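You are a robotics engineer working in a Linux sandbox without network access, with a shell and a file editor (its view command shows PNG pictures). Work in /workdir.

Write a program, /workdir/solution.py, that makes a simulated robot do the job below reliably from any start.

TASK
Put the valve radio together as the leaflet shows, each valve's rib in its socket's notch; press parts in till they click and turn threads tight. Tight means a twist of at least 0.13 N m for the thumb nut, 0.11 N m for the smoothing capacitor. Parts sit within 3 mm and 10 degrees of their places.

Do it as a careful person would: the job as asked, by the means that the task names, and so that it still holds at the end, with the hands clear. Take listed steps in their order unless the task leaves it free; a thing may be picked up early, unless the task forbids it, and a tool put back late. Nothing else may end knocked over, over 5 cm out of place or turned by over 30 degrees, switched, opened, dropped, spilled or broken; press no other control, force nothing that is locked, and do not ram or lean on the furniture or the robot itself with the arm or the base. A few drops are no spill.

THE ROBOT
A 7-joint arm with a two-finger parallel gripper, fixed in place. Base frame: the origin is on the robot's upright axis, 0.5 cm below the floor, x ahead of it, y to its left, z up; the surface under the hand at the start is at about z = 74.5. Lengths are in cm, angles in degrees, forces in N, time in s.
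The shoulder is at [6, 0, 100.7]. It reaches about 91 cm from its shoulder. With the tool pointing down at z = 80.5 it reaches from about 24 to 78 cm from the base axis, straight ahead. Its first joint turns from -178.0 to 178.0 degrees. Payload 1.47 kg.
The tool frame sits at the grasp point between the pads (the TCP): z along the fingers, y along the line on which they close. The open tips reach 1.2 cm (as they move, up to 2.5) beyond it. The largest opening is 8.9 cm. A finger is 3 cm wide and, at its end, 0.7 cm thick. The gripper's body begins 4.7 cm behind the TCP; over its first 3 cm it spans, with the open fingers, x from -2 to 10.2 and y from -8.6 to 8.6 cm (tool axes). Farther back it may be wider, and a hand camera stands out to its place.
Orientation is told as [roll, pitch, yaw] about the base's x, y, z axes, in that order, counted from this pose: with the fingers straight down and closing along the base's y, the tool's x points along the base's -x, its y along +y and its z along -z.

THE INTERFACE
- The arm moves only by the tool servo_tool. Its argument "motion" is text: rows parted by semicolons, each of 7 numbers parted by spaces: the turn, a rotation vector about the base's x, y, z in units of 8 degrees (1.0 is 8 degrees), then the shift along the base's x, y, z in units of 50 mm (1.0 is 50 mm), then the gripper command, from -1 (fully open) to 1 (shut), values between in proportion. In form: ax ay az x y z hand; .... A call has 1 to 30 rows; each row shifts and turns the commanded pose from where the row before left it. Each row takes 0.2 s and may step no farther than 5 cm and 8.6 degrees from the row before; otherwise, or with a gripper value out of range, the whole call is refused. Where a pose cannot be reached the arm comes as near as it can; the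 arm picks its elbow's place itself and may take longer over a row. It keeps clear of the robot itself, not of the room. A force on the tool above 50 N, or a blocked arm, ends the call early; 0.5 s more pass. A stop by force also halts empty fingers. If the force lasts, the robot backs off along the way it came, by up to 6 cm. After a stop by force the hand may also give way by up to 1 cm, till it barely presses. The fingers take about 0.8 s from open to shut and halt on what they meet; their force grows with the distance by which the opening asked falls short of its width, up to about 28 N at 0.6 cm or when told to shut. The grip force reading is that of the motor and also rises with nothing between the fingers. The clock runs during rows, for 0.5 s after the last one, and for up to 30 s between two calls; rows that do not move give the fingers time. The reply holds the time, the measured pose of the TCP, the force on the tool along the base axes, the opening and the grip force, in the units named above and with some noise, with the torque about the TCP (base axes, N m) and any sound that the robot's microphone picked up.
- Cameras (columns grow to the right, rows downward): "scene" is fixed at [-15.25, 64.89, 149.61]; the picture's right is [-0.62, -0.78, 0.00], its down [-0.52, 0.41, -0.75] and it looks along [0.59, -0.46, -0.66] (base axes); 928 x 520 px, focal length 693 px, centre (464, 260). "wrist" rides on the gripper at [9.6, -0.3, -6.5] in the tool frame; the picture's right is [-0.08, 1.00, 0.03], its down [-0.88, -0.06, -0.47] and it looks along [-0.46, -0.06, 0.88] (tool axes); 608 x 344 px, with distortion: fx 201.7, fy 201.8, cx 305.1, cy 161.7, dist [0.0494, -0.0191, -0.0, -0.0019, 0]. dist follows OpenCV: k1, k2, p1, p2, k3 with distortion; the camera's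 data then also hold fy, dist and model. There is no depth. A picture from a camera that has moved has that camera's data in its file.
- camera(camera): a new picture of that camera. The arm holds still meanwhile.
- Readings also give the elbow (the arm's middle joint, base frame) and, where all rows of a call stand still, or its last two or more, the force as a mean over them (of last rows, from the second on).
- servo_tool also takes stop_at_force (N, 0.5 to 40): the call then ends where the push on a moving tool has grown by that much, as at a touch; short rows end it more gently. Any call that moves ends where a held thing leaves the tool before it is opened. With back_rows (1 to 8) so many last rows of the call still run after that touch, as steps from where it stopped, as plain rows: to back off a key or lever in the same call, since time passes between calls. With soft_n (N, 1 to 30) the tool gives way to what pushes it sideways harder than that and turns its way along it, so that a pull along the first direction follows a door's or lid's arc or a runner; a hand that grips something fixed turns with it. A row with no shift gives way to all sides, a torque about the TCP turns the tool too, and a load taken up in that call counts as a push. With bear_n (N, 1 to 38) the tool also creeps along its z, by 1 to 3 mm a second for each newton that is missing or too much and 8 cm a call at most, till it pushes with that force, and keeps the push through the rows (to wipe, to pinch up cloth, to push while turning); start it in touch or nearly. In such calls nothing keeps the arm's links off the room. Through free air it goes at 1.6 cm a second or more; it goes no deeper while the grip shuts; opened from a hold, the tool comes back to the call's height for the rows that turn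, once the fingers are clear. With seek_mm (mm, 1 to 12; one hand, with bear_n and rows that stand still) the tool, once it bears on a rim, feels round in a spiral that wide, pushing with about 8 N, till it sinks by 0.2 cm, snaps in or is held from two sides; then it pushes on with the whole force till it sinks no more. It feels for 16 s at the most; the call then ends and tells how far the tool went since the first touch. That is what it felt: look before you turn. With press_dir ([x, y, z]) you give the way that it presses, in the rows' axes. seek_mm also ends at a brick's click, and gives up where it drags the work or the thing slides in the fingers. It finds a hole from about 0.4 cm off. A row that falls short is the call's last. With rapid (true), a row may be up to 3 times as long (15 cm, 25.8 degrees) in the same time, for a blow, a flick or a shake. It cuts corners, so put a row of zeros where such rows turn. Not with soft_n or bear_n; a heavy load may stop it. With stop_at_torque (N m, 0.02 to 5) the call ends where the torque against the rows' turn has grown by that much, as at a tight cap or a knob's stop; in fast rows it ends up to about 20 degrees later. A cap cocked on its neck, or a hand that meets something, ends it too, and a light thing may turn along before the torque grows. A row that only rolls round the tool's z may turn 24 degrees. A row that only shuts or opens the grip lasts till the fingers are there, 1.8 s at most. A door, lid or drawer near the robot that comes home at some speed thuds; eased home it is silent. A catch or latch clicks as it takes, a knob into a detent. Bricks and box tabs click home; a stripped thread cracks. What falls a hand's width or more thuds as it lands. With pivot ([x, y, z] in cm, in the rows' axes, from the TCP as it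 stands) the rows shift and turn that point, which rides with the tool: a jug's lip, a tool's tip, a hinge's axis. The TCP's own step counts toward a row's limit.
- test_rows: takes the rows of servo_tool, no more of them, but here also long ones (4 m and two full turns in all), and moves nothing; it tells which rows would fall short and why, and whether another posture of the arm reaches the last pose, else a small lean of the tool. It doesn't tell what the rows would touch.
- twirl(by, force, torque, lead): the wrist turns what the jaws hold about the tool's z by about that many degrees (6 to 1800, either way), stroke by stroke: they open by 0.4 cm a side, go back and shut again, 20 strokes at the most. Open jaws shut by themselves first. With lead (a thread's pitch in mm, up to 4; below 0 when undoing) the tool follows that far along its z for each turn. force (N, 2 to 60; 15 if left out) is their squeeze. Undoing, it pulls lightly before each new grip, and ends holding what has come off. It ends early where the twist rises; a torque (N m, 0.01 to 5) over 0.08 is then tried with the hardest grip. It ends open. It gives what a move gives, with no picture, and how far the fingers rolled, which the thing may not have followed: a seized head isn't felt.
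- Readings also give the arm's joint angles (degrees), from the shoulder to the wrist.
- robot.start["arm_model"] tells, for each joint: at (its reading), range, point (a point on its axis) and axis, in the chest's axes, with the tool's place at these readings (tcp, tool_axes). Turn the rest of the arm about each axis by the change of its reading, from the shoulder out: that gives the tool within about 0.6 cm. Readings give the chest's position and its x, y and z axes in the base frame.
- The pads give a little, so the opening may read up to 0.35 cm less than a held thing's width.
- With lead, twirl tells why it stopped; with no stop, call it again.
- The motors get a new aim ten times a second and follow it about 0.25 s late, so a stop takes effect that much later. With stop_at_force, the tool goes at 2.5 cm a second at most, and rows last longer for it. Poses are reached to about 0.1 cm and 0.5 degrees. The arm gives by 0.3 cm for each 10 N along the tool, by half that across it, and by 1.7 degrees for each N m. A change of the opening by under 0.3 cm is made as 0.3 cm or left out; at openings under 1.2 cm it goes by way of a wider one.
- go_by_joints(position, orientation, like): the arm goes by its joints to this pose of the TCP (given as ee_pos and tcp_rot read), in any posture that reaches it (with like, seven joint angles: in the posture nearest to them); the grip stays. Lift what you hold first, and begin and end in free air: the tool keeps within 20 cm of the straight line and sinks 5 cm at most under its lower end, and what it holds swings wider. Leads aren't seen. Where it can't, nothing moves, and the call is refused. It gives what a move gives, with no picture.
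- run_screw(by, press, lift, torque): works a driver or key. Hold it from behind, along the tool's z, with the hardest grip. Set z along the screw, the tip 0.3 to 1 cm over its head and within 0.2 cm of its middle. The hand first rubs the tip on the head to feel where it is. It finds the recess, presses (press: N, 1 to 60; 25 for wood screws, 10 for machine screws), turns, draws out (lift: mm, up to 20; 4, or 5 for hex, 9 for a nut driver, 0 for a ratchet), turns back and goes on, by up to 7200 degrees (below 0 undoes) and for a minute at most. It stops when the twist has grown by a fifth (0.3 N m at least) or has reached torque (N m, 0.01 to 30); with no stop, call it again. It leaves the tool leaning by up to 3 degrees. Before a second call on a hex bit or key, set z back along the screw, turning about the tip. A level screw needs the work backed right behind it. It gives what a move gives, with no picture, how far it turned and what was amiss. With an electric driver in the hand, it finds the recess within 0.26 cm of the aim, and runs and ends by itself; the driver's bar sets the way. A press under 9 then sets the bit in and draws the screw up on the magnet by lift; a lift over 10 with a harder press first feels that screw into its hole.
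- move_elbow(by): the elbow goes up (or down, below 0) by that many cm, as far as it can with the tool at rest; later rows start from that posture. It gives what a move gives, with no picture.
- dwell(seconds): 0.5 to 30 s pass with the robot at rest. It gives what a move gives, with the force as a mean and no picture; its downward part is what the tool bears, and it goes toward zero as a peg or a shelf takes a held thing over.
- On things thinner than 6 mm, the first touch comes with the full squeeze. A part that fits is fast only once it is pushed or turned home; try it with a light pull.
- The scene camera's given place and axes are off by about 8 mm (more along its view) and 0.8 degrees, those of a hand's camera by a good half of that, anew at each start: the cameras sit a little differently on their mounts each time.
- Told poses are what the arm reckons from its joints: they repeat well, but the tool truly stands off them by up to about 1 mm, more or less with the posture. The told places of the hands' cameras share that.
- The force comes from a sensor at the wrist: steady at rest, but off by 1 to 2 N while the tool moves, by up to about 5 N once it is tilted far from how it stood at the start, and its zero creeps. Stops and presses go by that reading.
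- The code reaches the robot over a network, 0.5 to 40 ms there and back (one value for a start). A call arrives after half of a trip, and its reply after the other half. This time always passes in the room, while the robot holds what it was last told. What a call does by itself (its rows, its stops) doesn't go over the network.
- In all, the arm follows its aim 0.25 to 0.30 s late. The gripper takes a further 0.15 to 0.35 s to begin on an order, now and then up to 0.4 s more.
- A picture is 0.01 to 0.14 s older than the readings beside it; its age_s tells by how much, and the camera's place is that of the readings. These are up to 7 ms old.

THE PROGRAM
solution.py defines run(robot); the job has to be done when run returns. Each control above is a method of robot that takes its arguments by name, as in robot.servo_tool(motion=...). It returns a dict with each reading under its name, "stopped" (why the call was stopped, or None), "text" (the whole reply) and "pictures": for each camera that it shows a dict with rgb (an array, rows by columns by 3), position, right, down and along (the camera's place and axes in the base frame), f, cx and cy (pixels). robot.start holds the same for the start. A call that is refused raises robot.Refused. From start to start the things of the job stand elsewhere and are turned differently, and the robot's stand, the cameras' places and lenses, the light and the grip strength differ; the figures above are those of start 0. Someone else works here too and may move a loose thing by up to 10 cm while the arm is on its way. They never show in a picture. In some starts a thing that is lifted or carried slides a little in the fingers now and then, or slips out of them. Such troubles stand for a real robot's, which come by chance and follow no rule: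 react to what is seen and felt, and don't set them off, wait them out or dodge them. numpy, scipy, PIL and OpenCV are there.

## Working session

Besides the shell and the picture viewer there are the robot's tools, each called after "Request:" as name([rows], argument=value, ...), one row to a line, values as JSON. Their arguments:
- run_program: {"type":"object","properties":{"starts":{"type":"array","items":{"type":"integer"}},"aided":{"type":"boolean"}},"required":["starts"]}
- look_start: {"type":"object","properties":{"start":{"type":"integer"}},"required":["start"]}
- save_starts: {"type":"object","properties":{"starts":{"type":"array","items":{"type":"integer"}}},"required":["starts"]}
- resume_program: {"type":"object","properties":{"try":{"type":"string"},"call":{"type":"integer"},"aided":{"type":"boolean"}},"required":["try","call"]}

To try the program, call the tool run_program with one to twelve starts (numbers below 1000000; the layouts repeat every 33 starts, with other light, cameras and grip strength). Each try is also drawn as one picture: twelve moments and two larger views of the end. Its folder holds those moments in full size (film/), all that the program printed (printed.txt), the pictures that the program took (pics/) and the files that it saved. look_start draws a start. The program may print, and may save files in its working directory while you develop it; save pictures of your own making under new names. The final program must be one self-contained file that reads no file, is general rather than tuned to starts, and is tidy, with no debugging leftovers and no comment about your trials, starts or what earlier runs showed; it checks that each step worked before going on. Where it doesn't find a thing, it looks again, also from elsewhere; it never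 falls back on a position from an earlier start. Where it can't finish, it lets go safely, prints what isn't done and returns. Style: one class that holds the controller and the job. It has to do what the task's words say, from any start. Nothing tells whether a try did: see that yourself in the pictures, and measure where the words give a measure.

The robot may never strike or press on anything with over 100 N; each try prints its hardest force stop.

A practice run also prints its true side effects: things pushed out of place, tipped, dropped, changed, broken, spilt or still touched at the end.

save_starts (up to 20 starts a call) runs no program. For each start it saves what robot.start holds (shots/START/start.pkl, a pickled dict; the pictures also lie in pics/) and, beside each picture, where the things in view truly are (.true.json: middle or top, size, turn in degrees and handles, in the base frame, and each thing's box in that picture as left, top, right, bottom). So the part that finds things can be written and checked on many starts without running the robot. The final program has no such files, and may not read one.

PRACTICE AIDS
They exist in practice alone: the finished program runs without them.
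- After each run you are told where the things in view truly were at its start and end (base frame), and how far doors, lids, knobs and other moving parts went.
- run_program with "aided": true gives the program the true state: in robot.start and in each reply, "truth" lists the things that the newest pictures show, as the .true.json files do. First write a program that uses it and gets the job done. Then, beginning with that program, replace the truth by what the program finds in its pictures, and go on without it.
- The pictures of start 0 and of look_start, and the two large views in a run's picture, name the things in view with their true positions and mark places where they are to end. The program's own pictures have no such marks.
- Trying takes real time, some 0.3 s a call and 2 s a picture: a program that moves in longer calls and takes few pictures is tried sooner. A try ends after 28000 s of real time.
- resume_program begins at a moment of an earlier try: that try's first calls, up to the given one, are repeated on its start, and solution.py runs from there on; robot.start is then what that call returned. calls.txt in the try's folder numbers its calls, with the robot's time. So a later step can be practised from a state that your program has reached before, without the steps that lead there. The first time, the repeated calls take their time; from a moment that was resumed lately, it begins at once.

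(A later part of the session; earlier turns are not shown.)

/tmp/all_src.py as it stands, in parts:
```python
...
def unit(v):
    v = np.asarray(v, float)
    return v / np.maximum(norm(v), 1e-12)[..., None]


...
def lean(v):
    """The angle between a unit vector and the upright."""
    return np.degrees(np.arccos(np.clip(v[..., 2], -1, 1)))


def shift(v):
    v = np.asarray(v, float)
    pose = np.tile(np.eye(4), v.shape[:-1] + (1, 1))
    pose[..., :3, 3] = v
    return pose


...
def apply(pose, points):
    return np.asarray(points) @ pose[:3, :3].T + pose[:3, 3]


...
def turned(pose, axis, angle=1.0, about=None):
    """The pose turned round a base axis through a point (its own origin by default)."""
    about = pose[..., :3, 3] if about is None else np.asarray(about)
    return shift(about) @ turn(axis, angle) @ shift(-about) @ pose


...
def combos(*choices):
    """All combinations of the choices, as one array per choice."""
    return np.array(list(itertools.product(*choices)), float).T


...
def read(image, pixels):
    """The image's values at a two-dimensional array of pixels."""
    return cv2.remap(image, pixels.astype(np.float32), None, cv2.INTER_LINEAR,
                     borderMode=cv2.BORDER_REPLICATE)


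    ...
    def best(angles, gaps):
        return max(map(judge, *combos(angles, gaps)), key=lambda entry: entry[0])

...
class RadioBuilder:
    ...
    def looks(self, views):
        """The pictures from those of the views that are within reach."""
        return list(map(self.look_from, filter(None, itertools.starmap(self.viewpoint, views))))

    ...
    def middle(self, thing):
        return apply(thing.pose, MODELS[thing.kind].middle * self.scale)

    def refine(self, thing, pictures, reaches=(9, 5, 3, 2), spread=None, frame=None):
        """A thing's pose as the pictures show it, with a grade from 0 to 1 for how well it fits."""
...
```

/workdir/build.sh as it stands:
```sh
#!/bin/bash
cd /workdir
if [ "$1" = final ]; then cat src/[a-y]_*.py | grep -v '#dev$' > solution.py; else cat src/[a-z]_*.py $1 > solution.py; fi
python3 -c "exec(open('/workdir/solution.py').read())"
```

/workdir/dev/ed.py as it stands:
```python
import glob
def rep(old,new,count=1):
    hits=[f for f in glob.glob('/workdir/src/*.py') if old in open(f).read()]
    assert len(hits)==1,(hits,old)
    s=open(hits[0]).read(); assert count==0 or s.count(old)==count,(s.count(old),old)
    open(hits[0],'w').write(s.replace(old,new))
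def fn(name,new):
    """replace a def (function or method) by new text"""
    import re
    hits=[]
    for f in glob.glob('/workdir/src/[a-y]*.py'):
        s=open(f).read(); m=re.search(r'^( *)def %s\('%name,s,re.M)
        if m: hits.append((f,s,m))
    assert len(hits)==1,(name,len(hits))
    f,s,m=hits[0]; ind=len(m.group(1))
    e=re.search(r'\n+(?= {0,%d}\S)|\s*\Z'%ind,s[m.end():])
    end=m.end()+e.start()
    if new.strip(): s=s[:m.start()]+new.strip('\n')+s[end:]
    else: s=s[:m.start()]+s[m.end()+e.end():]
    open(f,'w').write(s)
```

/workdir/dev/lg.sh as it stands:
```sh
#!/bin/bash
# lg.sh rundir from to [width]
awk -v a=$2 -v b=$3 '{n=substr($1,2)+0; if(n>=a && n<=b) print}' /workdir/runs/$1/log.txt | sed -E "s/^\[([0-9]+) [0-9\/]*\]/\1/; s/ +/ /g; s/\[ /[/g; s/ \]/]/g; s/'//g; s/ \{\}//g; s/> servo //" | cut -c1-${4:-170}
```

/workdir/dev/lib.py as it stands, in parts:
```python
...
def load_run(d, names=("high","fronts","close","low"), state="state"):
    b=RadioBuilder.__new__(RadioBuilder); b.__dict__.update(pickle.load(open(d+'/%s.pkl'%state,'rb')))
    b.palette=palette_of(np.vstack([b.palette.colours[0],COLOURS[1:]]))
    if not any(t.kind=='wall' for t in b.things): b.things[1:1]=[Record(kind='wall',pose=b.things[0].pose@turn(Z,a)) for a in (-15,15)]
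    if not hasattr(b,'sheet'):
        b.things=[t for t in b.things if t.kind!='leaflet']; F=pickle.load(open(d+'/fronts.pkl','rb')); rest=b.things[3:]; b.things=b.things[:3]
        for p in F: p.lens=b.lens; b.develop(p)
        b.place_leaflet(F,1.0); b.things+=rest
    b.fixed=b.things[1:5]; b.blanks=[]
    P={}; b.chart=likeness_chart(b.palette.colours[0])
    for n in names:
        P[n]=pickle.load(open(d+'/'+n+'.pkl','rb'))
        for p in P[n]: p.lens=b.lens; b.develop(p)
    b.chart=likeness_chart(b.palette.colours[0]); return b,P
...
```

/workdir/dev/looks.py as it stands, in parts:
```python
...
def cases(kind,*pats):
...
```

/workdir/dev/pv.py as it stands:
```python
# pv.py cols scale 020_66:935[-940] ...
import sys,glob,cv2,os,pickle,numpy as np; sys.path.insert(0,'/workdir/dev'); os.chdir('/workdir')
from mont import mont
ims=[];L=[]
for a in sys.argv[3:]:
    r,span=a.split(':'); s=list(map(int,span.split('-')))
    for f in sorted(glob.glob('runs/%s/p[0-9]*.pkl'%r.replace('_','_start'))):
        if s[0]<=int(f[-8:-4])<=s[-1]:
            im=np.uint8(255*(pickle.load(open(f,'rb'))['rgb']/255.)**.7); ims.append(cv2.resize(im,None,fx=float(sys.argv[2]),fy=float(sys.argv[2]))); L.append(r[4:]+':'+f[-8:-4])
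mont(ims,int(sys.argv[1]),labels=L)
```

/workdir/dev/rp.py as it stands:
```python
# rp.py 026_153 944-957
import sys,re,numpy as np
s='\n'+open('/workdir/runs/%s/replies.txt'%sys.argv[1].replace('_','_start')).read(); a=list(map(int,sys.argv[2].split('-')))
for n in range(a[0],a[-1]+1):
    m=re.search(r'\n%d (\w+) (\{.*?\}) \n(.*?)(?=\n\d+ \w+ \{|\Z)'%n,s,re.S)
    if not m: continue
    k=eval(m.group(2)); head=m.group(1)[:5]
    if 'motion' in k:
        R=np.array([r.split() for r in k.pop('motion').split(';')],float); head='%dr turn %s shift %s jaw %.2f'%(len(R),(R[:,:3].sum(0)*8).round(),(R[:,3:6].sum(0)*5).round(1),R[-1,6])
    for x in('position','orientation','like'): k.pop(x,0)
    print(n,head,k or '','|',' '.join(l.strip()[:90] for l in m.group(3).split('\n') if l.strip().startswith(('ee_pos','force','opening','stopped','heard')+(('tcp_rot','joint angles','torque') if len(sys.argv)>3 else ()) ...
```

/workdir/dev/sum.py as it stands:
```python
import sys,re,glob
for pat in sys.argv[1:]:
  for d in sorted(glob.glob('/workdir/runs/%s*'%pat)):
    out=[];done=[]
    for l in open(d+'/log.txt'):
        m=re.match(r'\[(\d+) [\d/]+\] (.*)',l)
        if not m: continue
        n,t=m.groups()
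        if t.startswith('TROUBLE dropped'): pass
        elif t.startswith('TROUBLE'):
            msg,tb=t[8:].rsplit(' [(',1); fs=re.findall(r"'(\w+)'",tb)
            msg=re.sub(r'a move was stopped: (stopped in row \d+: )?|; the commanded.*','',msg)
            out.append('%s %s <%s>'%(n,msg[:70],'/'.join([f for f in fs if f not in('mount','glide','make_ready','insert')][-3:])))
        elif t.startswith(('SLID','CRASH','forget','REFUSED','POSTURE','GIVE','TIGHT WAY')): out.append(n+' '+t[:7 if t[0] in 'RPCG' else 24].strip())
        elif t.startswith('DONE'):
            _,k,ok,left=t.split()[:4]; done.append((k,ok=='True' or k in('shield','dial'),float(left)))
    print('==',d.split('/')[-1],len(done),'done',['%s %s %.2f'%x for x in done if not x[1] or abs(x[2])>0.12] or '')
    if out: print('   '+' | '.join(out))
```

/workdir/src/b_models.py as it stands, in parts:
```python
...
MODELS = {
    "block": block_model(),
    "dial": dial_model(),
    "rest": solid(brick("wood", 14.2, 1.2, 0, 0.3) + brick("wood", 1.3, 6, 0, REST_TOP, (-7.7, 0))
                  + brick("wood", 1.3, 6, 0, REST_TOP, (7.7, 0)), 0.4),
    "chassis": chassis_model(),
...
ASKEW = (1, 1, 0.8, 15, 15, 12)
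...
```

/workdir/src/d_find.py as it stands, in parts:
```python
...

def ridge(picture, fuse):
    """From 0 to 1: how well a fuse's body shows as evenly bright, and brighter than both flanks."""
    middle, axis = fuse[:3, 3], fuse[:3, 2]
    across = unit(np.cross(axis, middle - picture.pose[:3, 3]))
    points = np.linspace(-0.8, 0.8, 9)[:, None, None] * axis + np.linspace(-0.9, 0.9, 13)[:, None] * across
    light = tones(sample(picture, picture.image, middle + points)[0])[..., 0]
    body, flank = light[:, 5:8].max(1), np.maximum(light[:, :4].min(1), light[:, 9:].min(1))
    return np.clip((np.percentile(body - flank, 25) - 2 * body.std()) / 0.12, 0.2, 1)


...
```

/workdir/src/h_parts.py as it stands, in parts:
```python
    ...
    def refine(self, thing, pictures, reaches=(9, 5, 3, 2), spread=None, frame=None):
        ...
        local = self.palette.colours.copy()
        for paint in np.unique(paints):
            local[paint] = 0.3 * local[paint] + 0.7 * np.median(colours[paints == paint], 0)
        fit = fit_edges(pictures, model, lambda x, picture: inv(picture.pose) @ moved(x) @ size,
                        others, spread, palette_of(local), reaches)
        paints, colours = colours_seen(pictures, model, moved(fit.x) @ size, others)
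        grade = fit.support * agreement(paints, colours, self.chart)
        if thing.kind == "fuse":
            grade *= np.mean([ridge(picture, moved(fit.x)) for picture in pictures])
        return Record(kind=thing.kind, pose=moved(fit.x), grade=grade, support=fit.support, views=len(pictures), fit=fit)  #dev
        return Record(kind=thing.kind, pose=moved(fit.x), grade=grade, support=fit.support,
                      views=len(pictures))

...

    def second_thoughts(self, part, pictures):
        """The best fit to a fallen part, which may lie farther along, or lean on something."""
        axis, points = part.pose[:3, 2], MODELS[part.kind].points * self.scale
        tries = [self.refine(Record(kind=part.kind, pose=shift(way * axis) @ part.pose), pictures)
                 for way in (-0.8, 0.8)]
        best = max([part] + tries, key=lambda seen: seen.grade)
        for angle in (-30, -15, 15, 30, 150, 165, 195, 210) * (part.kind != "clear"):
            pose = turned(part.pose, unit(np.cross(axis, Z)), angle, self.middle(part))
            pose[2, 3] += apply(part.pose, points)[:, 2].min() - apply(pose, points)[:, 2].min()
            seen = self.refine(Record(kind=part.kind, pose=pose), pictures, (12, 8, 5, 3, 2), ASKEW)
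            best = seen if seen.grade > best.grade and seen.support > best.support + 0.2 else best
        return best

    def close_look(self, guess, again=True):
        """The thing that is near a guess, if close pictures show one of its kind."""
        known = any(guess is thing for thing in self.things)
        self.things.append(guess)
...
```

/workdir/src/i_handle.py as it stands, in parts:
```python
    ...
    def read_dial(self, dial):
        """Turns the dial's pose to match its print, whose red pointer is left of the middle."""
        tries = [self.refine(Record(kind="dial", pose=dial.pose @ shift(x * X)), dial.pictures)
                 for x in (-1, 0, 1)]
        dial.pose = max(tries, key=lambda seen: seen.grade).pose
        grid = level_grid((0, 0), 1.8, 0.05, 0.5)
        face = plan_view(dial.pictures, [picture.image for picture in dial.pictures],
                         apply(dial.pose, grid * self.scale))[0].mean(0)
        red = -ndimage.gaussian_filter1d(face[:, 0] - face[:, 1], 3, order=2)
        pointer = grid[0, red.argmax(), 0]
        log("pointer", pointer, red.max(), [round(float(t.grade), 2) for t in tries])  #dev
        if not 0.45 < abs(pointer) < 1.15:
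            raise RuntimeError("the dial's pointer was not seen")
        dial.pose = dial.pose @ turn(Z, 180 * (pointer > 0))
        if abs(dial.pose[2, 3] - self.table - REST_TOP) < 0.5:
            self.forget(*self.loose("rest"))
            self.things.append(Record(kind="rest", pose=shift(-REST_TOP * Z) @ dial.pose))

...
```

```bash
cd /workdir && python3 - <<'E'
exec(open('dev/ed.py').read())
fn('second_thoughts','''
    def second_thoughts(self, part, pictures):
        """The best fit to a fallen part: it may lie farther along, the other way round, or lean."""
        axis, points = part.pose[:3, 2], MODELS[part.kind].points * self.scale

        def refit(angle, way, *freedom):
            pose = turned(part.pose, unit(np.cross(axis, Z)), angle, self.middle(part))
            rise = apply(part.pose, points)[:, 2].min() - apply(pose, points)[:, 2].min()
            guess = Record(kind=part.kind, pose=shift(way * axis + rise * Z) @ pose)
            return self.refine(guess, pictures, *freedom)

        flat = best_graded([part, *map(refit, *combos((0, 180), (-0.8, 0, 0.8)))])
        leaning = [refit(angle, 0, (12, 8, 5, 3, 2), ASKEW) for angle in
                   (-30, -15, 15, 30, 150, 165, 195, 210) if part.kind != "clear"]
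        return best_graded([flat] + [seen for seen in leaning if seen.support > flat.support + 0.2])
''')
rep('''def ridge(picture, fuse):''','''def best_graded(guesses):
    return max(guesses, key=lambda guess: guess.grade)


def ridge(picture, fuse):''')
rep('''max(tries, key=lambda seen: seen.grade).pose''','''best_graded(tries).pose''')
rep('''for picture in pictures])
        return Record(kind=thing.kind, pose=moved''','''for picture in pictures])
        elif thing.kind == "shield" and abs(thing.pose[2, 2]) < 0.7:  # its holes need not be dark
            grade = max(grade, 0.5 * fit.support)
        return Record(kind=thing.kind, pose=moved''')
E
cat > /tmp/t6.py <<'E'
import sys; A=sys.argv[1:]; sys.argv=sys.argv[:1]
exec(open('/workdir/dev/looks.py').read())
seen=collections.Counter()
for run,n,b,P,g in cases('fuse','030','033'):
    seen[run]+=1
    if seen[run]>2: continue
    b.setbacks=0; best=b.refine(g,P); print(run[9:],n,'%.2f %.2f'%(best.grade,best.support),end=' | ')
E
python3 /tmp/t6.py; cat dev/det.py | head -40
```

```text
209 97 0.34 0.68 | 209 766 0.34 0.67 | 216 92 0.37 0.74 | 216 762 0.39 0.78 | 217 90 0.30 0.60 | 217 682 0.35 0.69 | 219 91 0.35 0.70 | 219 713 0.31 0.62 | 220 98 0.30 0.60 | 220 762 0.36 0.72 | 221 102 0.26 0.53 | 221 632 0.19 0.38 | 222 99 0.31 0.61 | 222 713 0.37 0.74 | 223 93 0.36 0.71 | 216 92 0.36 0.72 | 216 886 0.38 0.77 | 224 97 0.29 0.58 | 224 888 0.26 0.52 | 225 97 0.34 0.68 | 225 904 0.38 0.76 | 226 102 0.31 0.63 | 226 1396 0.34 0.69 | 227 106 0.32 0.64 | 227 911 0.36 0.72 | 228 92 0.35 0.70 | 228 965 0.33 0.66 | 229 93 0.32 0.63 | 229 1013 0.36 0.71 | import os; os.environ['OMP_NUM_THREADS']=os.environ['OPENBLAS_NUM_THREADS']='1'
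exec(open('/workdir/dev/lib.py').read()); cv2.setNumThreads(1)
D=survey_dirs(); log=lambda *a:None
def one(s):
    b,P=load_run(D[s]); T=truth_of(s); t0=time.time(); b.unknown_height=0; b.things=b.things[:5]
    b.balance(P['high']+P['close']); [b.develop(p) for p in P['low']]; b.map_table(P['low']+P['high']); looks=[]
    err=lambda c:min([norm(b.middle(c)-t['centre']) for t in T if t['kind']==c.kind] or [-1])
    def cl(g):
        ok=err(g)<2.5 and (g.kind!='fuse' or g.pose[2,3]>b.table+1.5); looks.append((g.kind,round(g.grade,2),'' if ok else 'FALSE')); return g if ok else None
    b.close_look=cl
    b.take_stock(P['low'],b.chassis.pose[:3,3],64)
    print(s,'missing',b.missing(),'bad',[(c.kind,round(err(c),1),round(c.grade,2)) for c in b.things[5:] if err(c)>0.3],'looks',' '.join('%s%s%s'%l for l in looks),'%.0f'%(time.time()-t0),flush=True)
np.set_printoptions(legacy='1.25')
from multiprocessing import Pool
with Pool(2) as p: R=p.map(one,list(map(int,sys.argv[1:])) or list(D),1)
```

```bash
cd /workdir && timeout 560 python3 dev/det.py 2>&1 | cut -c1-150
```

```text
216 missing [] bad [] looks clear0.65 fuse0.24 39
209 missing [] bad [('grey', 0.3, 0.67)] looks clear0.67 shield0.49 fuse0.31 41
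217 missing [] bad [] looks clear0.65 fuse0.29 35
219 missing [] bad [] looks clear0.69 fuse0.31 35
220 missing [] bad [] looks shield0.49 clear0.45 fuse0.32 36
221 missing [] bad [] looks dial0.44 clear0.53 shield0.49 fuse0.31 37
223 missing [] bad [] looks clear0.7 fuse0.33 28
222 missing [] bad [] looks dial0.48 clear0.67 fuse0.31 31
224 missing [] bad [] looks clear0.65 shield0.35 fuse0.3 27
225 missing [] bad [] looks clear0.65 fuse0.26 27
226 missing [] bad [] looks clear0.68 shield0.43 shield0.38 fuse0.36 28
227 missing [] bad [] looks clear0.68 shield0.44 shield0.37 fuse0.32 28
229 missing [] bad [] looks clear0.64 fuse0.31 27
228 missing [] bad [] looks clear0.65 shield0.49 fuse0.16 32
multiprocessing.pool.RemoteTraceback: 
"""
Traceback (most recent call last):
  File "/workdir/dev/det.py", line 11, in one
    b.take_stock(P['low'],b.chassis.pose[:3,3],64)
    ~~~~~~~~~~~~^^^^^^^^^^^^^^^^^^^^^^^^^^^^^^^^^^
  File "/tmp/all_src.py", line 1402, in take_stock
    self.setbacks > 0):
    ^^^^^^^^^^^^^
AttributeError: 'RadioBuilder' object has no attribute 'setbacks'
"""

The above exception was the direct cause of the following exception:

Traceback (most recent call last):
  File "/workdir/dev/det.py", line 15, in <module>
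    with Pool(2) as p: R=p.map(one,list(map(int,sys.argv[1:])) or list(D),1)
                         ~~~~~^^^^^^^^^^^^^^^^^^^^^^^^^^^^^^^^^^^^^^^^^^^^^^
AttributeError: 'RadioBuilder' object has no attribute 'setbacks'
```

```bash
cd /workdir && sed -i 's/b.fixed=b.things\[1:5\]; b.blanks=\[\]/b.fixed=b.things[1:5]; b.blanks=[]; b.__dict__.setdefault("setbacks",0)/' dev/lib.py && ./build.sh && grep -h "look fuse" runs/033_start228/log.txt | head -1; rm -f runs/030_*/p[0-9]*.pkl
```

```text
[92 152/187] look fuse [(0.58, 0.35, 96)] [ 33.58 -16.83  76.8 ] 
```

Request:
run_program(starts=[217,230,231,232,233,234,235,236,237,238], aided=true)

```text
start 217: the program ran to its end; ended at 3071 s after 1825 calls; force stops 0; side effects: none; picture: runs/034_start217/film.png
truly, at the start (base frame, cm): radio chassis middle [40.7, 14.8, 78.4], turned -87.0 degrees; round shield middle [26.6, 60.1, 77.0], turned 164.0 degrees; round shield middle [54.9, 33.2, 77.0], turned -133.0 degrees; dial plate middle [45.9, -26.6, 75.0], turned -179.0 degrees; grey radio valve middle [23.3, 42.3, 74.9], turned -91.0 degrees; grey radio valve middle [35.1, 53.0, 74.9], turned -78.0 degrees; red radio valve middle [43.2, 46.5, 75.0], turned 2.0 degrees; gold radio valve middle [51.4, 47.9, 75.2], turned 129.0 degrees; clear radio valve middle [33.1, 43.6, 75.3], turned 57.0 degrees; square coil can middle [47.0, 57.4, 75.1], turned -57.0 degrees; cream knob middle [26.9, 18.5, 74.5], turned 168.0 degrees; thumb nut middle [27.0, 3.7, 74.2], turned -137.0 degrees; square coil can middle [24.9, 28.8, 75.1], turned -68.0 degrees; cream knob middle [57.5, 60.0, 74.5], turned 93.0 degrees; thumb nut middle [27.5, -1.2, 74.2], turned 118.0 degrees; smoothing capacitor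 middle [58.3, 7.4, 75.0], turned -58.0 degrees
truly, at the end (base frame, cm): radio chassis middle [40.7, 14.8, 78.4], turned -87.0 degrees; round shield middle [47.2, 23.5, 81.1], turned 155.0 degrees; round shield middle [47.0, 30.0, 81.1], turned -79.0 degrees; dial plate middle [34.1, 18.5, 81.4], turned -87.0 degrees; red radio valve middle [47.6, 16.9, 81.2], turned -87.0 degrees; clear radio valve middle [41.3, 1.0, 82.1], turned -87.0 degrees; square coil can middle [41.0, 19.9, 80.9], turned 93.0 degrees; cream knob middle [26.9, 18.5, 74.5], turned 168.0 degrees; thumb nut middle [16.4, 6.2, 5.2], turned 148.0 degrees; square coil can middle [40.7, 26.5, 80.9], turned 93.0 degrees; cream knob middle [57.5, 60.0, 74.5], turned 93.0 degrees; smoothing capacitor middle [41.3, 13.4, 81.3], turned 1.0 degrees; voltage link middle [41.5, 7.6, 79.5], turned -87.0 degrees; cartridge fuse middle [34.5, 0.5, 79.0], turned 93.0 degrees; parts block middle [44.5, -10.4, 74.9], turned -88.0 degrees; dial rest middle [46.4, -26.5, 74.2], turned 20.0 degrees
Stopped, as the nut was not found. Not done: nut, knob, knob
real 3830 cpu 321

start 230: the program ran to its end; ended at 1910 s after 1085 calls; force stops 0; side effects: none; picture: runs/034_start230/film.png
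truly, at the start (base frame, cm): radio chassis middle [45.0, 12.2, 78.9], turned -93.0 degrees; round shield middle [57.5, 51.9, 77.6], turned 117.0 degrees; round shield middle [59.6, 43.5, 77.6], turned 51.0 degrees; dial plate middle [54.1, -25.8, 75.9], turned -175.0 degrees; grey radio valve middle [39.5, 43.3, 75.7], turned 94.0 degrees; grey radio valve middle [37.0, 57.6, 75.7], turned 4.0 degrees; red radio valve middle [26.1, 46.2, 75.8], turned -41.0 degrees; gold radio valve middle [32.7, 35.3, 76.0], turned -81.0 degrees; clear radio valve middle [38.3, 49.2, 76.1], turned 134.0 degrees; square coil can middle [48.8, 45.7, 75.9], turned -169.0 degrees; cream knob middle [30.7, 19.1, 75.4], turned -141.0 degrees; thumb nut middle [31.9, 13.1, 75.1], turned -3.0 degrees; square coil can middle [60.9, 22.7, 75.9], turned -72.0 degrees; cream knob middle [49.2, 61.2, 75.4], turned 32.0 degrees; thumb nut middle [36.0, -20.5, 75.1], turned 55.0 degrees; smoothing capacitor middle [61.3, 6.0, 75.8], turned 96.0 degrees
truly, at the end (base frame, cm): radio chassis middle [45.0, 12.2, 78.9], turned -93.0 degrees; round shield middle [51.8, 19.5, 81.4], turned 164.0 degrees; round shield middle [52.2, 25.4, 81.4], turned 37.0 degrees; dial plate middle [39.5, 16.4, 81.7], turned -93.0 degrees; grey radio valve middle [51.7, 19.5, 81.0], turned -95.0 degrees; red radio valve middle [51.5, 13.5, 81.5], turned -94.0 degrees; gold radio valve middle [51.1, 7.5, 81.8], turned -95.0 degrees; clear radio valve middle [44.3, -0.3, 82.3], turned -98.0 degrees; square coil can middle [45.8, 16.9, 81.2], turned 177.0 degrees; cream knob middle [39.8, 22.6, 83.0], turned 27.0 degrees; thumb nut middle [38.8, 5.5, 82.5], turned 91.0 degrees; square coil can middle [46.1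, 22.8, 81.2], turned -3.0 degrees; cream knob middle [39.1, 9.9, 83.0], turned -62.0 degrees; thumb nut middle [40.1, 27.1, 82.5], turned 130.0 degrees; smoothing capacitor middle [45.4, 10.9, 81.5], turned -53.0 degrees; voltage link middle [45.1, 5.6, 79.9], turned 86.0 degrees
real 2373 cpu 88

start 231: the program ran to its end; ended at 2069 s after 1106 calls; force stops 0; side effects: none; picture: runs/034_start231/film.png
truly, at the start (base frame, cm): radio chassis middle [42.2, 9.7, 78.9], turned -102.0 degrees; round shield middle [54.5, 42.3, 77.6], turned -120.0 degrees; round shield middle [41.4, 45.3, 77.6], turned -58.0 degrees; dial plate middle [35.9, -29.9, 75.9], turned 14.0 degrees; grey radio valve middle [34.7, 36.2, 75.7], turned -137.0 degrees; grey radio valve middle [43.6, 35.2, 75.7], turned -140.0 degrees; red radio valve middle [66.9, 36.6, 75.8], turned 155.0 degrees; gold radio valve middle [59.4, 18.7, 76.0], turned 9.0 degrees; clear radio valve middle [57.5, 33.6, 76.1], turned -48.0 degrees; square coil can middle [25.2, 22.3, 75.9], turned 166.0 degrees; cream knob middle [27.2, -18.3, 75.4], turned -160.0 degrees; thumb nut middle [59.2, -1.2, 75.1], turned 54.0 degrees; square coil can middle [40.3, 54.6, 75.9], turned 178.0 degrees; cream knob middle [28.5, 36.8, 75.4], turned 80.0 degrees; thumb nut middle [28.2, 9.2, 75.1], turned -62.0 degrees; smoothing capacitor middle [49.9, -18.9, 76.3], turned -11.0 degrees
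truly, at the end (base frame, cm): radio chassis middle [42.2, 9.7, 78.9], turned -102.0 degrees; round shield middle [51.2, 21.9, 81.4], turned -102.0 degrees; round shield middle [50.1, 15.9, 81.4], turned -60.0 degrees; dial plate middle [37.1, 14.6, 81.7], turned -102.0 degrees; grey radio valve middle [51.2, 21.9, 81.0], turned -104.0 degrees; grey radio valve middle [50.0, 16.0, 81.0], turned -103.0 degrees; red radio valve middle [48.8, 10.1, 81.5], turned -103.0 degrees; gold radio valve middle [47.6, 4.1, 81.9], turned -103.0 degrees; clear radio valve middle [39.6, -2.7, 82.4], turned -103.0 degrees; square coil can middle [44.8, 20.2, 81.2], turned 78.0 degrees; cream knob middle [38.5, 20.9, 83.1], turned -83.0 degrees; thumb nut middle [39.4, 25.3, 82.5], turned 19.0 degrees; square coil can middle [43.6, 14.2, 81.2], turned 78.0 degrees; cream knob middle [35.9, 8.3, 83.1], turned 60.0 degrees; thumb nut middle [35.0, 3.8, 82.5], turned 40.0 degrees; smoothing capacitor middle [42.4, 8.3, 81.6], turned -179.0 degrees
real 2684 cpu 81

start 232: the program ran to its end; ended at 1895 s after 1060 calls; force stops 0; side effects: none; picture: runs/034_start232/film.png
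truly, at the start (base frame, cm): radio chassis middle [54.0, 3.4, 79.1], turned -86.0 degrees; round shield middle [70.8, 14.2, 77.7], turned 140.0 degrees; round shield middle [66.4, 28.7, 77.7], turned -93.0 degrees; dial plate middle [62.0, -39.1, 76.0], turned 43.0 degrees; grey radio valve middle [70.4, 4.1, 75.7], turned -68.0 degrees; grey radio valve middle [45.6, 38.7, 75.7], turned -175.0 degrees; red radio valve middle [59.0, 32.7, 75.9], turned -77.0 degrees; gold radio valve middle [69.4, 37.9, 76.1], turned -149.0 degrees; clear radio valve middle [54.9, 48.8, 76.1], turned -30.0 degrees; square coil can middle [44.1, 25.1, 76.0], turned 69.0 degrees; cream knob middle [59.4, 27.2, 75.5], turned -33.0 degrees; thumb nut middle [40.3, 4.8, 75.1], turned 20.0 degrees; square coil can middle [71.5, 50.0, 76.0], turned -152.0 degrees; cream knob middle [45.6, 52.2, 75.5], turned -107.0 degrees; thumb nut middle [41.7, -23.9, 75.1], turned -62.0 degrees; smoothing capacitor middle [39.6, -14.7, 75.9], turned -57.0 degrees
truly, at the end (base frame, cm): radio chassis middle [54.0, 3.4, 79.1], turned -86.0 degrees; round shield middle [59.5, 17.9, 81.5], turned 154.0 degrees; round shield middle [59.8, 11.8, 81.5], turned -117.0 degrees; dial plate middle [47.8, 6.8, 81.9], turned -86.0 degrees; red radio valve middle [60.3, 5.6, 81.7], turned -83.0 degrees; gold radio valve middle [60.8, -0.5, 82.0], turned -85.0 degrees; clear radio valve middle [55.0, -9.3, 82.5], turned -84.0 degrees; square coil can middle [53.6, 14.3, 81.3], turned 95.0 degrees; cream knob middle [47.3, 13.3, 83.2], turned -19.0 degrees; thumb nut middle [48.7, -4.3, 82.7], turned -120.0 degrees; square coil can middle [54.1, 8.2, 81.3], turned 94.0 degrees; cream knob middle [48.3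, 0.3, 83.2], turned -155.0 degrees; thumb nut middle [46.9, 17.8, 82.7], turned 138.0 degrees; smoothing capacitor middle [54.6, 2.1, 81.7], turned 101.0 degrees; voltage link middle [55.0, -3.2, 80.1], turned -85.0 degrees; cartridge fuse middle [48.7, -10.0, 79.6], turned -86.0 degrees
real 2458 cpu 76

start 233: the program ran to its end; ended at 2023 s after 1155 calls; force stops 0; side effects: none; picture: runs/034_start233/film.png
truly, at the start (base frame, cm): radio chassis middle [46.7, 3.9, 77.9], turned -110.0 degrees; round shield middle [65.3, 19.7, 76.6], turned 86.0 degrees; round shield middle [38.3, 32.5, 76.6], turned 105.0 degrees; dial plate middle [40.4, -32.4, 75.0], turned -4.0 degrees; grey radio valve middle [42.9, 45.5, 74.7], turned 104.0 degrees; grey radio valve middle [34.5, 23.2, 74.7], turned 21.0 degrees; red radio valve middle [54.5, 27.6, 74.8], turned 90.0 degrees; gold radio valve middle [31.3, 16.4, 75.0], turned 65.0 degrees; clear radio valve middle [63.8, 41.3, 75.1], turned -66.0 degrees; square coil can middle [44.0, 53.4, 74.9], turned 80.0 degrees; cream knob middle [28.7, 4.1, 74.4], turned 39.0 degrees; thumb nut middle [30.2, -1.0, 74.1], turned 30.0 degrees; square coil can middle [45.1, 31.4, 74.9], turned 68.0 degrees; cream knob middle [59.7, 31.8, 74.4], turned 141.0 degrees; thumb nut middle [26.6, -34.5, 74.1], turned -71.0 degrees; smoothing capacitor middle [58.8, -17.8, 74.8], turned 77.0 degrees
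truly, at the end (base frame, cm): radio chassis middle [46.7, 3.9, 77.9], turned -110.0 degrees; round shield middle [57.2, 14.5, 80.3], turned 95.0 degrees; round shield middle [55.1, 8.8, 80.3], turned 47.0 degrees; dial plate middle [42.6, 9.4, 80.6], turned -110.0 degrees; red radio valve middle [53.1, 3.3, 80.4], turned -111.0 degrees; gold radio valve middle [51.1, -2.2, 80.8], turned -109.0 degrees; clear radio valve middle [42.4, -7.7, 81.2], turned -112.0 degrees; square coil can middle [48.7, 8.1, 80.1], turned -20.0 degrees; cream knob middle [44.7, 15.3, 81.9], turned -114.0 degrees; thumb nut middle [38.9, -0.7, 81.4], turned 4.0 degrees; square coil can middle [50.7, 13.7, 80.1], turned -21.0 degrees; cream knob middle [40.4, 3.5, 81.9], turned 90.0 degrees; thumb nut middle [46.3, 19.5, 81.4], turned -65.0 degrees; smoothing capacitor middle [46.7, 2.6, 80.4], turned -28.0 degrees; voltage link middle [44.9, -2.3, 78.8], turned -110.0 degrees; cartridge fuse middle [36.6, -5.7, 78.4], turned -110.0 degrees
real 2467 cpu 84

start 234: the program ran to its end; ended at 2236 s after 1214 calls; force stops 0; side effects: none; picture: runs/034_start234/film.png
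truly, at the start (base frame, cm): radio chassis middle [38.9, 15.9, 78.3], turned -79.0 degrees; round shield middle [28.0, 38.4, 77.0], turned 4.0 degrees; round shield middle [48.8, 60.8, 77.0], turned -79.0 degrees; dial plate middle [50.3, -17.9, 75.2], turned 21.0 degrees; grey radio valve middle [43.8, 52.8, 75.0], turned 20.0 degrees; grey radio valve middle [26.8, 58.4, 75.0], turned 96.0 degrees; red radio valve middle [30.8, 51.6, 75.2], turned 44.0 degrees; gold radio valve middle [22.3, 46.4, 75.4], turned -92.0 degrees; clear radio valve middle [18.5, 61.2, 75.4], turned 42.0 degrees; square coil can middle [21.0, 17.0, 75.3], turned -171.0 degrees; cream knob middle [20.2, 37.7, 74.7], turned 48.0 degrees; thumb nut middle [33.4, -16.4, 74.4], turned -34.0 degrees; square coil can middle [39.2, 40.6, 75.3], turned 174.0 degrees; cream knob middle [23.0, 33.6, 74.7], turned -76.0 degrees; thumb nut middle [28.3, 2.0, 74.4], turned -54.0 degrees; smoothing capacitor middle [54.4, 8.5, 75.2], turned -72.0 degrees
truly, at the end (base frame, cm): radio chassis middle [38.8, 15.9, 78.3], turned -79.0 degrees; round shield middle [42.4, 30.6, 80.7], turned -15.0 degrees; round shield middle [43.7, 24.7, 80.7], turned -97.0 degrees; dial plate middle [32.4, 18.5, 81.1], turned -79.0 degrees; red radio valve middle [44.8, 18.8, 80.8], turned -78.0 degrees; gold radio valve middle [46.0, 12.9, 81.2], turned -79.0 degrees; clear radio valve middle [41.3, 3.5, 81.7], turned -79.0 degrees; square coil can middle [38.4, 20.6, 80.5], turned 11.0 degrees; cream knob middle [33.6, 12.2, 82.4], turned -10.0 degrees; thumb nut middle [30.3, 29.2, 81.9], turned 39.0 degrees; square coil can middle [37.2, 26.6, 80.5], turned -169.0 degrees; cream knob middle [31.2, 24.8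, 82.4], turned -35.0 degrees; thumb nut middle [34.5, 7.8, 81.9], turned 178.0 degrees; smoothing capacitor middle [39.6, 14.7, 80.9], turned -130.0 degrees; voltage link middle [40.6, 9.5, 79.3], turned -79.0 degrees; cartridge fuse middle [35.2, 2.2, 78.8], turned -79.0 degrees
real 2979 cpu 90

start 235: the program ran to its end; ended at 1816 s after 1050 calls; force stops 0; side effects: none; picture: runs/034_start235/film.png
truly, at the start (base frame, cm): radio chassis middle [45.8, 9.8, 79.5], turned -95.0 degrees; round shield middle [53.6, 35.3, 78.1], turned 115.0 degrees; round shield middle [48.1, 60.5, 78.1], turned 134.0 degrees; dial plate middle [48.4, -29.3, 76.3], turned -178.0 degrees; grey radio valve middle [63.2, 25.4, 76.1], turned 156.0 degrees; grey radio valve middle [33.9, 34.1, 76.1], turned 138.0 degrees; red radio valve middle [40.9, 40.6, 76.2], turned -55.0 degrees; gold radio valve middle [61.7, 10.6, 76.4], turned 49.0 degrees; clear radio valve middle [36.2, 60.5, 76.5], turned -113.0 degrees; square coil can middle [60.3, 49.9, 76.3], turned 7.0 degrees; cream knob middle [51.7, 53.3, 75.8], turned -138.0 degrees; thumb nut middle [58.3, -13.0, 75.4], turned -87.0 degrees; square coil can middle [55.1, 43.3, 76.3], turned -10.0 degrees; cream knob middle [47.4, 43.2, 75.8], turned -141.0 degrees; thumb nut middle [31.1, -7.3, 75.4], turned -82.0 degrees; smoothing capacitor middle [62.6, -0.2, 76.2], turned -118.0 degrees
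truly, at the end (base frame, cm): radio chassis middle [45.8, 9.7, 79.5], turned -95.0 degrees; round shield middle [53.7, 23.4, 82.0], turned 102.0 degrees; round shield middle [53.1, 17.1, 82.0], turned 37.0 degrees; dial plate middle [40.1, 14.1, 82.4], turned -95.0 degrees; red radio valve middle [52.6, 10.9, 82.1], turned -96.0 degrees; gold radio valve middle [52.0, 4.6, 82.5], turned -98.0 degrees; clear radio valve middle [44.6, -3.4, 83.0], turned -99.0 degrees; square coil can middle [46.7, 14.6, 81.8], turned -5.0 degrees; cream knob middle [39.5, 7.5, 83.8], turned -93.0 degrees; thumb nut middle [41.0, 25.6, 83.2], turned -27.0 degrees; square coil can middle [47.3, 20.9, 81.8], turned 85.0 degrees; cream knob middle [40.6, 20.9, 83.8], turned -155.0 degrees; thumb nut middle [39.0, 2.8, 83.2], turned 30.0 degrees; smoothing capacitor middle [46.1, 8.3, 82.2], turned 145.0 degrees; voltage link middle [45.7, 2.8, 80.5], turned -96.0 degrees; cartridge fuse middle [38.1, -2.9, 80.0], turned -95.0 degrees
real 2284 cpu 84

start 236: the program ran to its end; ended at 615 s after 400 calls; force stops 0; side effects: gram red broken; picture: runs/034_start236/film.png
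truly, at the start (base frame, cm): radio chassis middle [46.0, -1.6, 78.0], turned -88.0 degrees; round shield middle [62.4, -0.1, 76.6], turned 103.0 degrees; round shield middle [71.3, 33.9, 76.6], turned -82.0 degrees; dial plate middle [46.5, -38.1, 74.9], turned -174.0 degrees; grey radio valve middle [52.1, 45.4, 74.6], turned 59.0 degrees; grey radio valve middle [51.4, 28.5, 74.6], turned -24.0 degrees; red radio valve middle [32.9, 26.6, 74.8], turned 173.0 degrees; gold radio valve middle [61.4, 28.0, 75.0], turned 74.0 degrees; clear radio valve middle [31.4, 15.9, 75.1], turned 12.0 degrees; square coil can middle [42.5, 39.2, 74.9], turned -24.0 degrees; cream knob middle [45.7, 18.9, 74.3], turned 74.0 degrees; thumb nut middle [27.1, -41.9, 74.0], turned -83.0 degrees; square coil can middle [44.9, 29.6, 74.9], turned -37.0 degrees; cream knob middle [28.0, -32.7, 74.3], turned -171.0 degrees; thumb nut middle [52.0, 20.2, 74.0], turned -59.0 degrees; smoothing capacitor middle [27.7, -15.8, 74.8], turned -175.0 degrees
truly, at the end (base frame, cm): radio chassis middle [46.0, -1.6, 78.0], turned -88.0 degrees; round shield middle [62.4, -0.1, 76.6], turned 103.0 degrees; round shield middle [71.3, 33.9, 76.6], turned -82.0 degrees; dial plate middle [46.5, -38.1, 74.9], turned -174.0 degrees; grey radio valve middle [52.3, 6.6, 80.2], turned -90.0 degrees; grey radio valve middle [52.1, 12.9, 80.2], turned -89.0 degrees; red radio valve middle [1390.9, -977.2, -5997.4], turned 179.0 degrees; gold radio valve middle [61.4, 28.0, 75.0], turned 74.0 degrees; clear radio valve middle [31.4, 15.9, 75.1], turned 12.0 degrees; square coil can middle [42.5, 39.2, 74.9], turned -24.0 degrees; cream knob middle [45.7, 18.9, 74.3], turned 74.0 degrees; thumb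 nut middle [27.1, -41.9, 74.0], turned -83.0 degrees; square coil can middle [44.5, 29.7, 74.9], turned -38.0 degrees; cream knob middle [28.0, -32.7, 74.3], turned -171.0 degrees; thumb nut middle [52.0, 20.2, 74.0], turned -59.0 degrees; smoothing capacitor middle [27.7, -15.8, 74.8], turned -175.0 degrees
Stopped, as the red was not found. Not done: red, gold, clear, shield, shield, can, can, capacitor, fuse, plug, dial, nut, nut, knob, knob
real 761 cpu 105

start 237: the program ran to its end; ended at 1890 s after 1078 calls; force stops 0; side effects: none; picture: runs/034_start237/film.png
truly, at the start (base frame, cm): radio chassis middle [40.1, 14.7, 77.9], turned -84.0 degrees; round shield middle [21.8, 51.5, 76.5], turned -117.0 degrees; round shield middle [50.0, 62.0, 76.5], turned -95.0 degrees; dial plate middle [56.2, -23.8, 74.8], turned -169.0 degrees; grey radio valve middle [61.3, 20.3, 74.6], turned 33.0 degrees; grey radio valve middle [30.4, 61.8, 74.6], turned 125.0 degrees; red radio valve middle [54.8, 45.1, 74.7], turned -35.0 degrees; gold radio valve middle [23.5, 21.1, 74.9], turned 157.0 degrees; clear radio valve middle [37.8, 41.9, 75.0], turned 160.0 degrees; square coil can middle [60.0, 37.5, 74.8], turned 29.0 degrees; cream knob middle [27.4, 42.9, 74.2], turned 167.0 degrees; thumb nut middle [28.3, 35.1, 73.9], turned -132.0 degrees; square coil can middle [59.9, 56.0, 74.8], turned 157.0 degrees; cream knob middle [61.9, 13.3, 74.2], turned -79.0 degrees; thumb nut middle [57.3, 4.3, 73.9], turned -170.0 degrees; smoothing capacitor middle [63.7, -12.2, 74.7], turned -142.0 degrees
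truly, at the end (base frame, cm): radio chassis middle [40.1, 14.6, 77.9], turned -84.0 degrees; round shield middle [45.1, 29.2, 80.4], turned 177.0 degrees; round shield middle [45.7, 23.1, 80.4], turned -154.0 degrees; dial plate middle [33.7, 17.9, 80.7], turned -84.0 degrees; red radio valve middle [46.4, 17.0, 80.5], turned -88.0 degrees; gold radio valve middle [47.1, 10.9, 80.9], turned -86.0 degrees; clear radio valve middle [41.4, 1.8, 81.3], turned -83.0 degrees; square coil can middle [39.4, 25.6, 80.1], turned -84.0 degrees; cream knob middle [34.4, 11.3, 82.0], turned 103.0 degrees; thumb nut middle [34.9, 6.7, 81.5], turned 121.0 degrees; square coil can middle [40.1, 19.5, 80.1], turned -84.0 degrees; cream knob middle [33.1, 24.4, 82.0], turned -103.0 degrees; thumb nut middle [32.6, 29.0, 81.5], turned -180.0 degrees; smoothing capacitor middle [40.7, 13.4, 80.5], turned 3.0 degrees; voltage link middle [41.3, 8.0, 78.9], turned -84.0 degrees; cartridge fuse middle [35.1, 1.0, 78.4], turned 96.0 degrees
real 2341 cpu 78

start 238: the program ran to its end; ended at 1939 s after 1068 calls; force stops 0; side effects: none; picture: runs/034_start238/film.png
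truly, at the start (base frame, cm): radio chassis middle [34.7, 35.0, 78.8], turned -37.0 degrees; round shield middle [42.4, 46.7, 77.4], turned 103.0 degrees; round shield middle [3.8, 66.0, 77.4], turned 116.0 degrees; dial plate middle [62.8, 2.8, 75.7], turned 59.0 degrees; grey radio valve middle [17.3, 51.2, 75.5], turned 107.0 degrees; grey radio valve middle [25.4, 82.0, 75.4], turned 99.0 degrees; red radio valve middle [0.9, 50.1, 75.6], turned 61.0 degrees; gold radio valve middle [34.5, 65.3, 75.8], turned -41.0 degrees; clear radio valve middle [12.4, 73.3, 75.8], turned 50.0 degrees; square coil can middle [18.5, 29.3, 75.7], turned 31.0 degrees; cream knob middle [62.4, 28.0, 75.2], turned 121.0 degrees; thumb nut middle [-1.1, 58.6, 74.9], turned -3.0 degrees; square coil can middle [22.7, 60.6, 75.7], turned 21.0 degrees; cream knob middle [13.2, 58.0, 75.2], turned -180.0 degrees; thumb nut middle [57.8, 27.2, 74.9], turned 43.0 degrees; smoothing capacitor middle [30.5, 14.1, 75.6], turned 78.0 degrees
truly, at the end (base frame, cm): radio chassis middle [34.7, 35.0, 78.8], turned -37.0 degrees; round shield middle [27.3, 48.5, 81.2], turned 46.0 degrees; round shield middle [32.2, 44.8, 81.2], turned 60.0 degrees; dial plate middle [28.1, 32.6, 81.6], turned -37.0 degrees; red radio valve middle [37.2, 41.3, 81.4], turned -36.0 degrees; gold radio valve middle [42.1, 37.6, 81.7], turned -37.0 degrees; clear radio valve middle [44.9, 27.4, 82.2], turned -37.0 degrees; square coil can middle [31.1, 38.3, 81.0], turned -37.0 degrees; cream knob middle [22.9, 36.5, 82.9], turned -176.0 degrees; thumb nut middle [36.9, 26.0, 82.4], turned -69.0 degrees; square coil can middle [26.2, 41.9, 81.0], turned 144.0 degrees; cream knob middle [33.3, 28.7, 82.9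], turned 104.0 degrees; thumb nut middle [19.2, 39.2, 82.4], turned 86.0 degrees; smoothing capacitor middle [36.0, 34.6, 81.4], turned -60.0 degrees; voltage link middle [40.3, 31.4, 79.8], turned -37.0 degrees; cartridge fuse middle [41.2, 22.3, 79.6], turned -37.0 degrees
Not certain: the fuse holds, but may not be fully home.
real 2505 cpu 76
```

```bash
cd /workdir; python3 dev/sum.py 034 2>&1 | cut -c1-260 | head -70
```

```text
== 034_start217 14 done 
   102 the grey has been moved <take> | 950 the held thing left the tool <take/rise> | 1152 the held thing left the tool <put_down/travel> | 1167 forget block 0.04 | 1494 there is no way to grip the nut <> | 1505 there is no way to grip the nut <> | 1523 the n
== 034_start230 17 done 
== 034_start231 17 done 
== 034_start232 17 done ['grey True 0.20', 'can True 0.16']
   346 SLID
== 034_start233 17 done 
   629 SLID | 665 the held thing left the tool <put_down/travel>
== 034_start234 17 done 
   493 the held thing left the tool <put_down/travel> | 1027 the nut does not go into its seat <lead_in>
== 034_start235 17 done 
   598 SLID | 827 SLID
== 034_start236 2 done 
   222 the held thing left the tool <put_down/travel> | 397 GIVE UP
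== 034_start237 17 done 
== 034_start238 17 done ['fuse False 0.16']
   736 POSTURE
```

```bash
cd /workdir && dev/lg.sh 034_start236 205 240 220; python3 dev/rp.py 034_236 215-224 x | cut -c1-330; rm -f v/m.png;  python3 dev/pv.py 3 0.85 034_236:208-240
```

```text
207 top at 0.06
208 DONE grey True 0.06
214 look red [(0.73, 0.81, 86)] [32.88 26.61 74.72] 
214 plan red 5.59 lean 21.4 65.0 to [53.48 35.92 73.35] 0.0
218 last look 0.55 [-0.05 -0.04]
222 z 85.27 F [-0.1 -0.8 -0.1] T [0.11 -0.02 0.02] open 0.00 {stopped: stopped in row 5: the held thing left the tool; the commanded pose is now the measured one}
222 TROUBLE a move was stopped: stopped in row 5: the held thing left the tool; the commanded pose is now the measured one [(mount, 2011), (insert, 1984), (make_ready, 1868), (put_down, 1820), (travel, 1107), (glide, 101
223 z 85.27 F [-0.1 -0.8 0.] T [0.1 -0.03 0.02] open 0.00 {heard: crash}
228 chassis 0.63 0.89 [-0.02 -0.03] 0.03
215 1r turn [0. 0. 0.] shift [0. 0. 0.] jaw 0.03  | ee_pos: [35.82, 26.98, 82.99] tcp_rot: [14.5, -7.9, 57.4] force: [-0.4, 0.2, 0.5] torque: [-0.05, -0.06, 0.0] opening: 4.32 joint angles: [33.3, 0.2, 2.8, 142.9, 27.1, 38.1, 136.0]
216 go_by  | ee_pos: [33.32, 29.13, 79.75] tcp_rot: [0.0, -21.6, -99.4] force: [-0.3, -0.9, 0.1] torque: [0.12, -0.05, 0.02] opening: 4.32 joint angles: [50.5, 16.5, 1.5, 125.1, -12.5, 58.2, -20.2]
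217 1r turn [0. 0. 0.] shift [0. 0. 0.] jaw 0.03  | ee_pos: [33.32, 29.11, 79.73] tcp_rot: [0.1, -21.6, -99.5] force: [-0.2, -0.7, 0.0] torque: [0.09, -0.04, 0.02] opening: 4.32 joint angles: [50.5, 16.5, 1.5, 125.1, -12.5, 58.2, -20.1]
219 10r turn [ 0. -0.  0.] shift [-0.2 -1.3 -3.4] jaw 0.03 {'stop_at_force': 6.0} | ee_pos: [33.13, 27.82, 76.3] tcp_rot: [-0.3, -21.3, -99.0] force: [-0.1, -0.8, 0.0] torque: [0.11, -0.03, 0.01] opening: 4.32 joint angles: [49.6, 19.1, 1.1, 128.5, -13.7, 51.9, -20.0]
220 1r turn [0. 0. 0.] shift [0. 0. 0.] jaw 1.00  | ee_pos: [33.14, 27.84, 76.32] tcp_rot: [-0.3, -21.3, -98.9] force: [-0.1, -0.7, 0.2] torque: [0.11, -0.02, 0.01] opening: 2.89 joint angles: [49.6, 19.1, 1.1, 128.5, -13.6, 52.0, -20.0]
221 3r turn [0. 0. 0.] shift [0. 0. 3.] jaw 1.00  | ee_pos: [33.06, 27.82, 79.3] tcp_rot: [-0.3, -21.3, -98.9] force: [0.0, -1.1, -0.2] torque: [0.15, -0.01, 0.0] opening: 2.91 joint angles: [49.3, 14.9, 1.7, 128.2, -12.9, 56.3, -21.0]
222 30r turn [   2. -108.  -80.] shift [18.   8.4  6.7] jaw 1.00  | ee_pos: [34.88, 28.74, 85.27] tcp_rot: [8.4, -22.6, -111.9] force: [-0.1, -0.8, -0.1] torque: [0.11, -0.02, 0.02] opening: 0.0 joint angles: [50.7, 11.8, 1.7, 121.4, -15.7, 67.3, -8.7] stopped in row 5: the held thing left the tool; the commanded pose is now the
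223 3r turn [0. 0. 0.] shift [0. 0. 0.] jaw 1.00  | ee_pos: [34.89, 28.69, 85.27] tcp_rot: [8.4, -22.6, -111.8] force: [-0.1, -0.8, 0.0] torque: [0.1, -0.03, 0.02] opening: 0.0 joint angles: [50.6, 11.7, 1.7, 121.5, -15.7, 67.2, -8.8] heard: crash
224 1r turn [0. 0. 0.] shift [0. 0. 0.] jaw 0.55  | ee_pos: [34.89, 28.69, 85.27] tcp_rot: [8.4, -22.6, -111.8] force: [-0.1, -1.0, 0.0] torque: [0.14, -0.02, 0.01] opening: 2.0 joint angles: [50.6, 11.7, 1.7, 121.5, -15.7, 67.2, -8.8]
```

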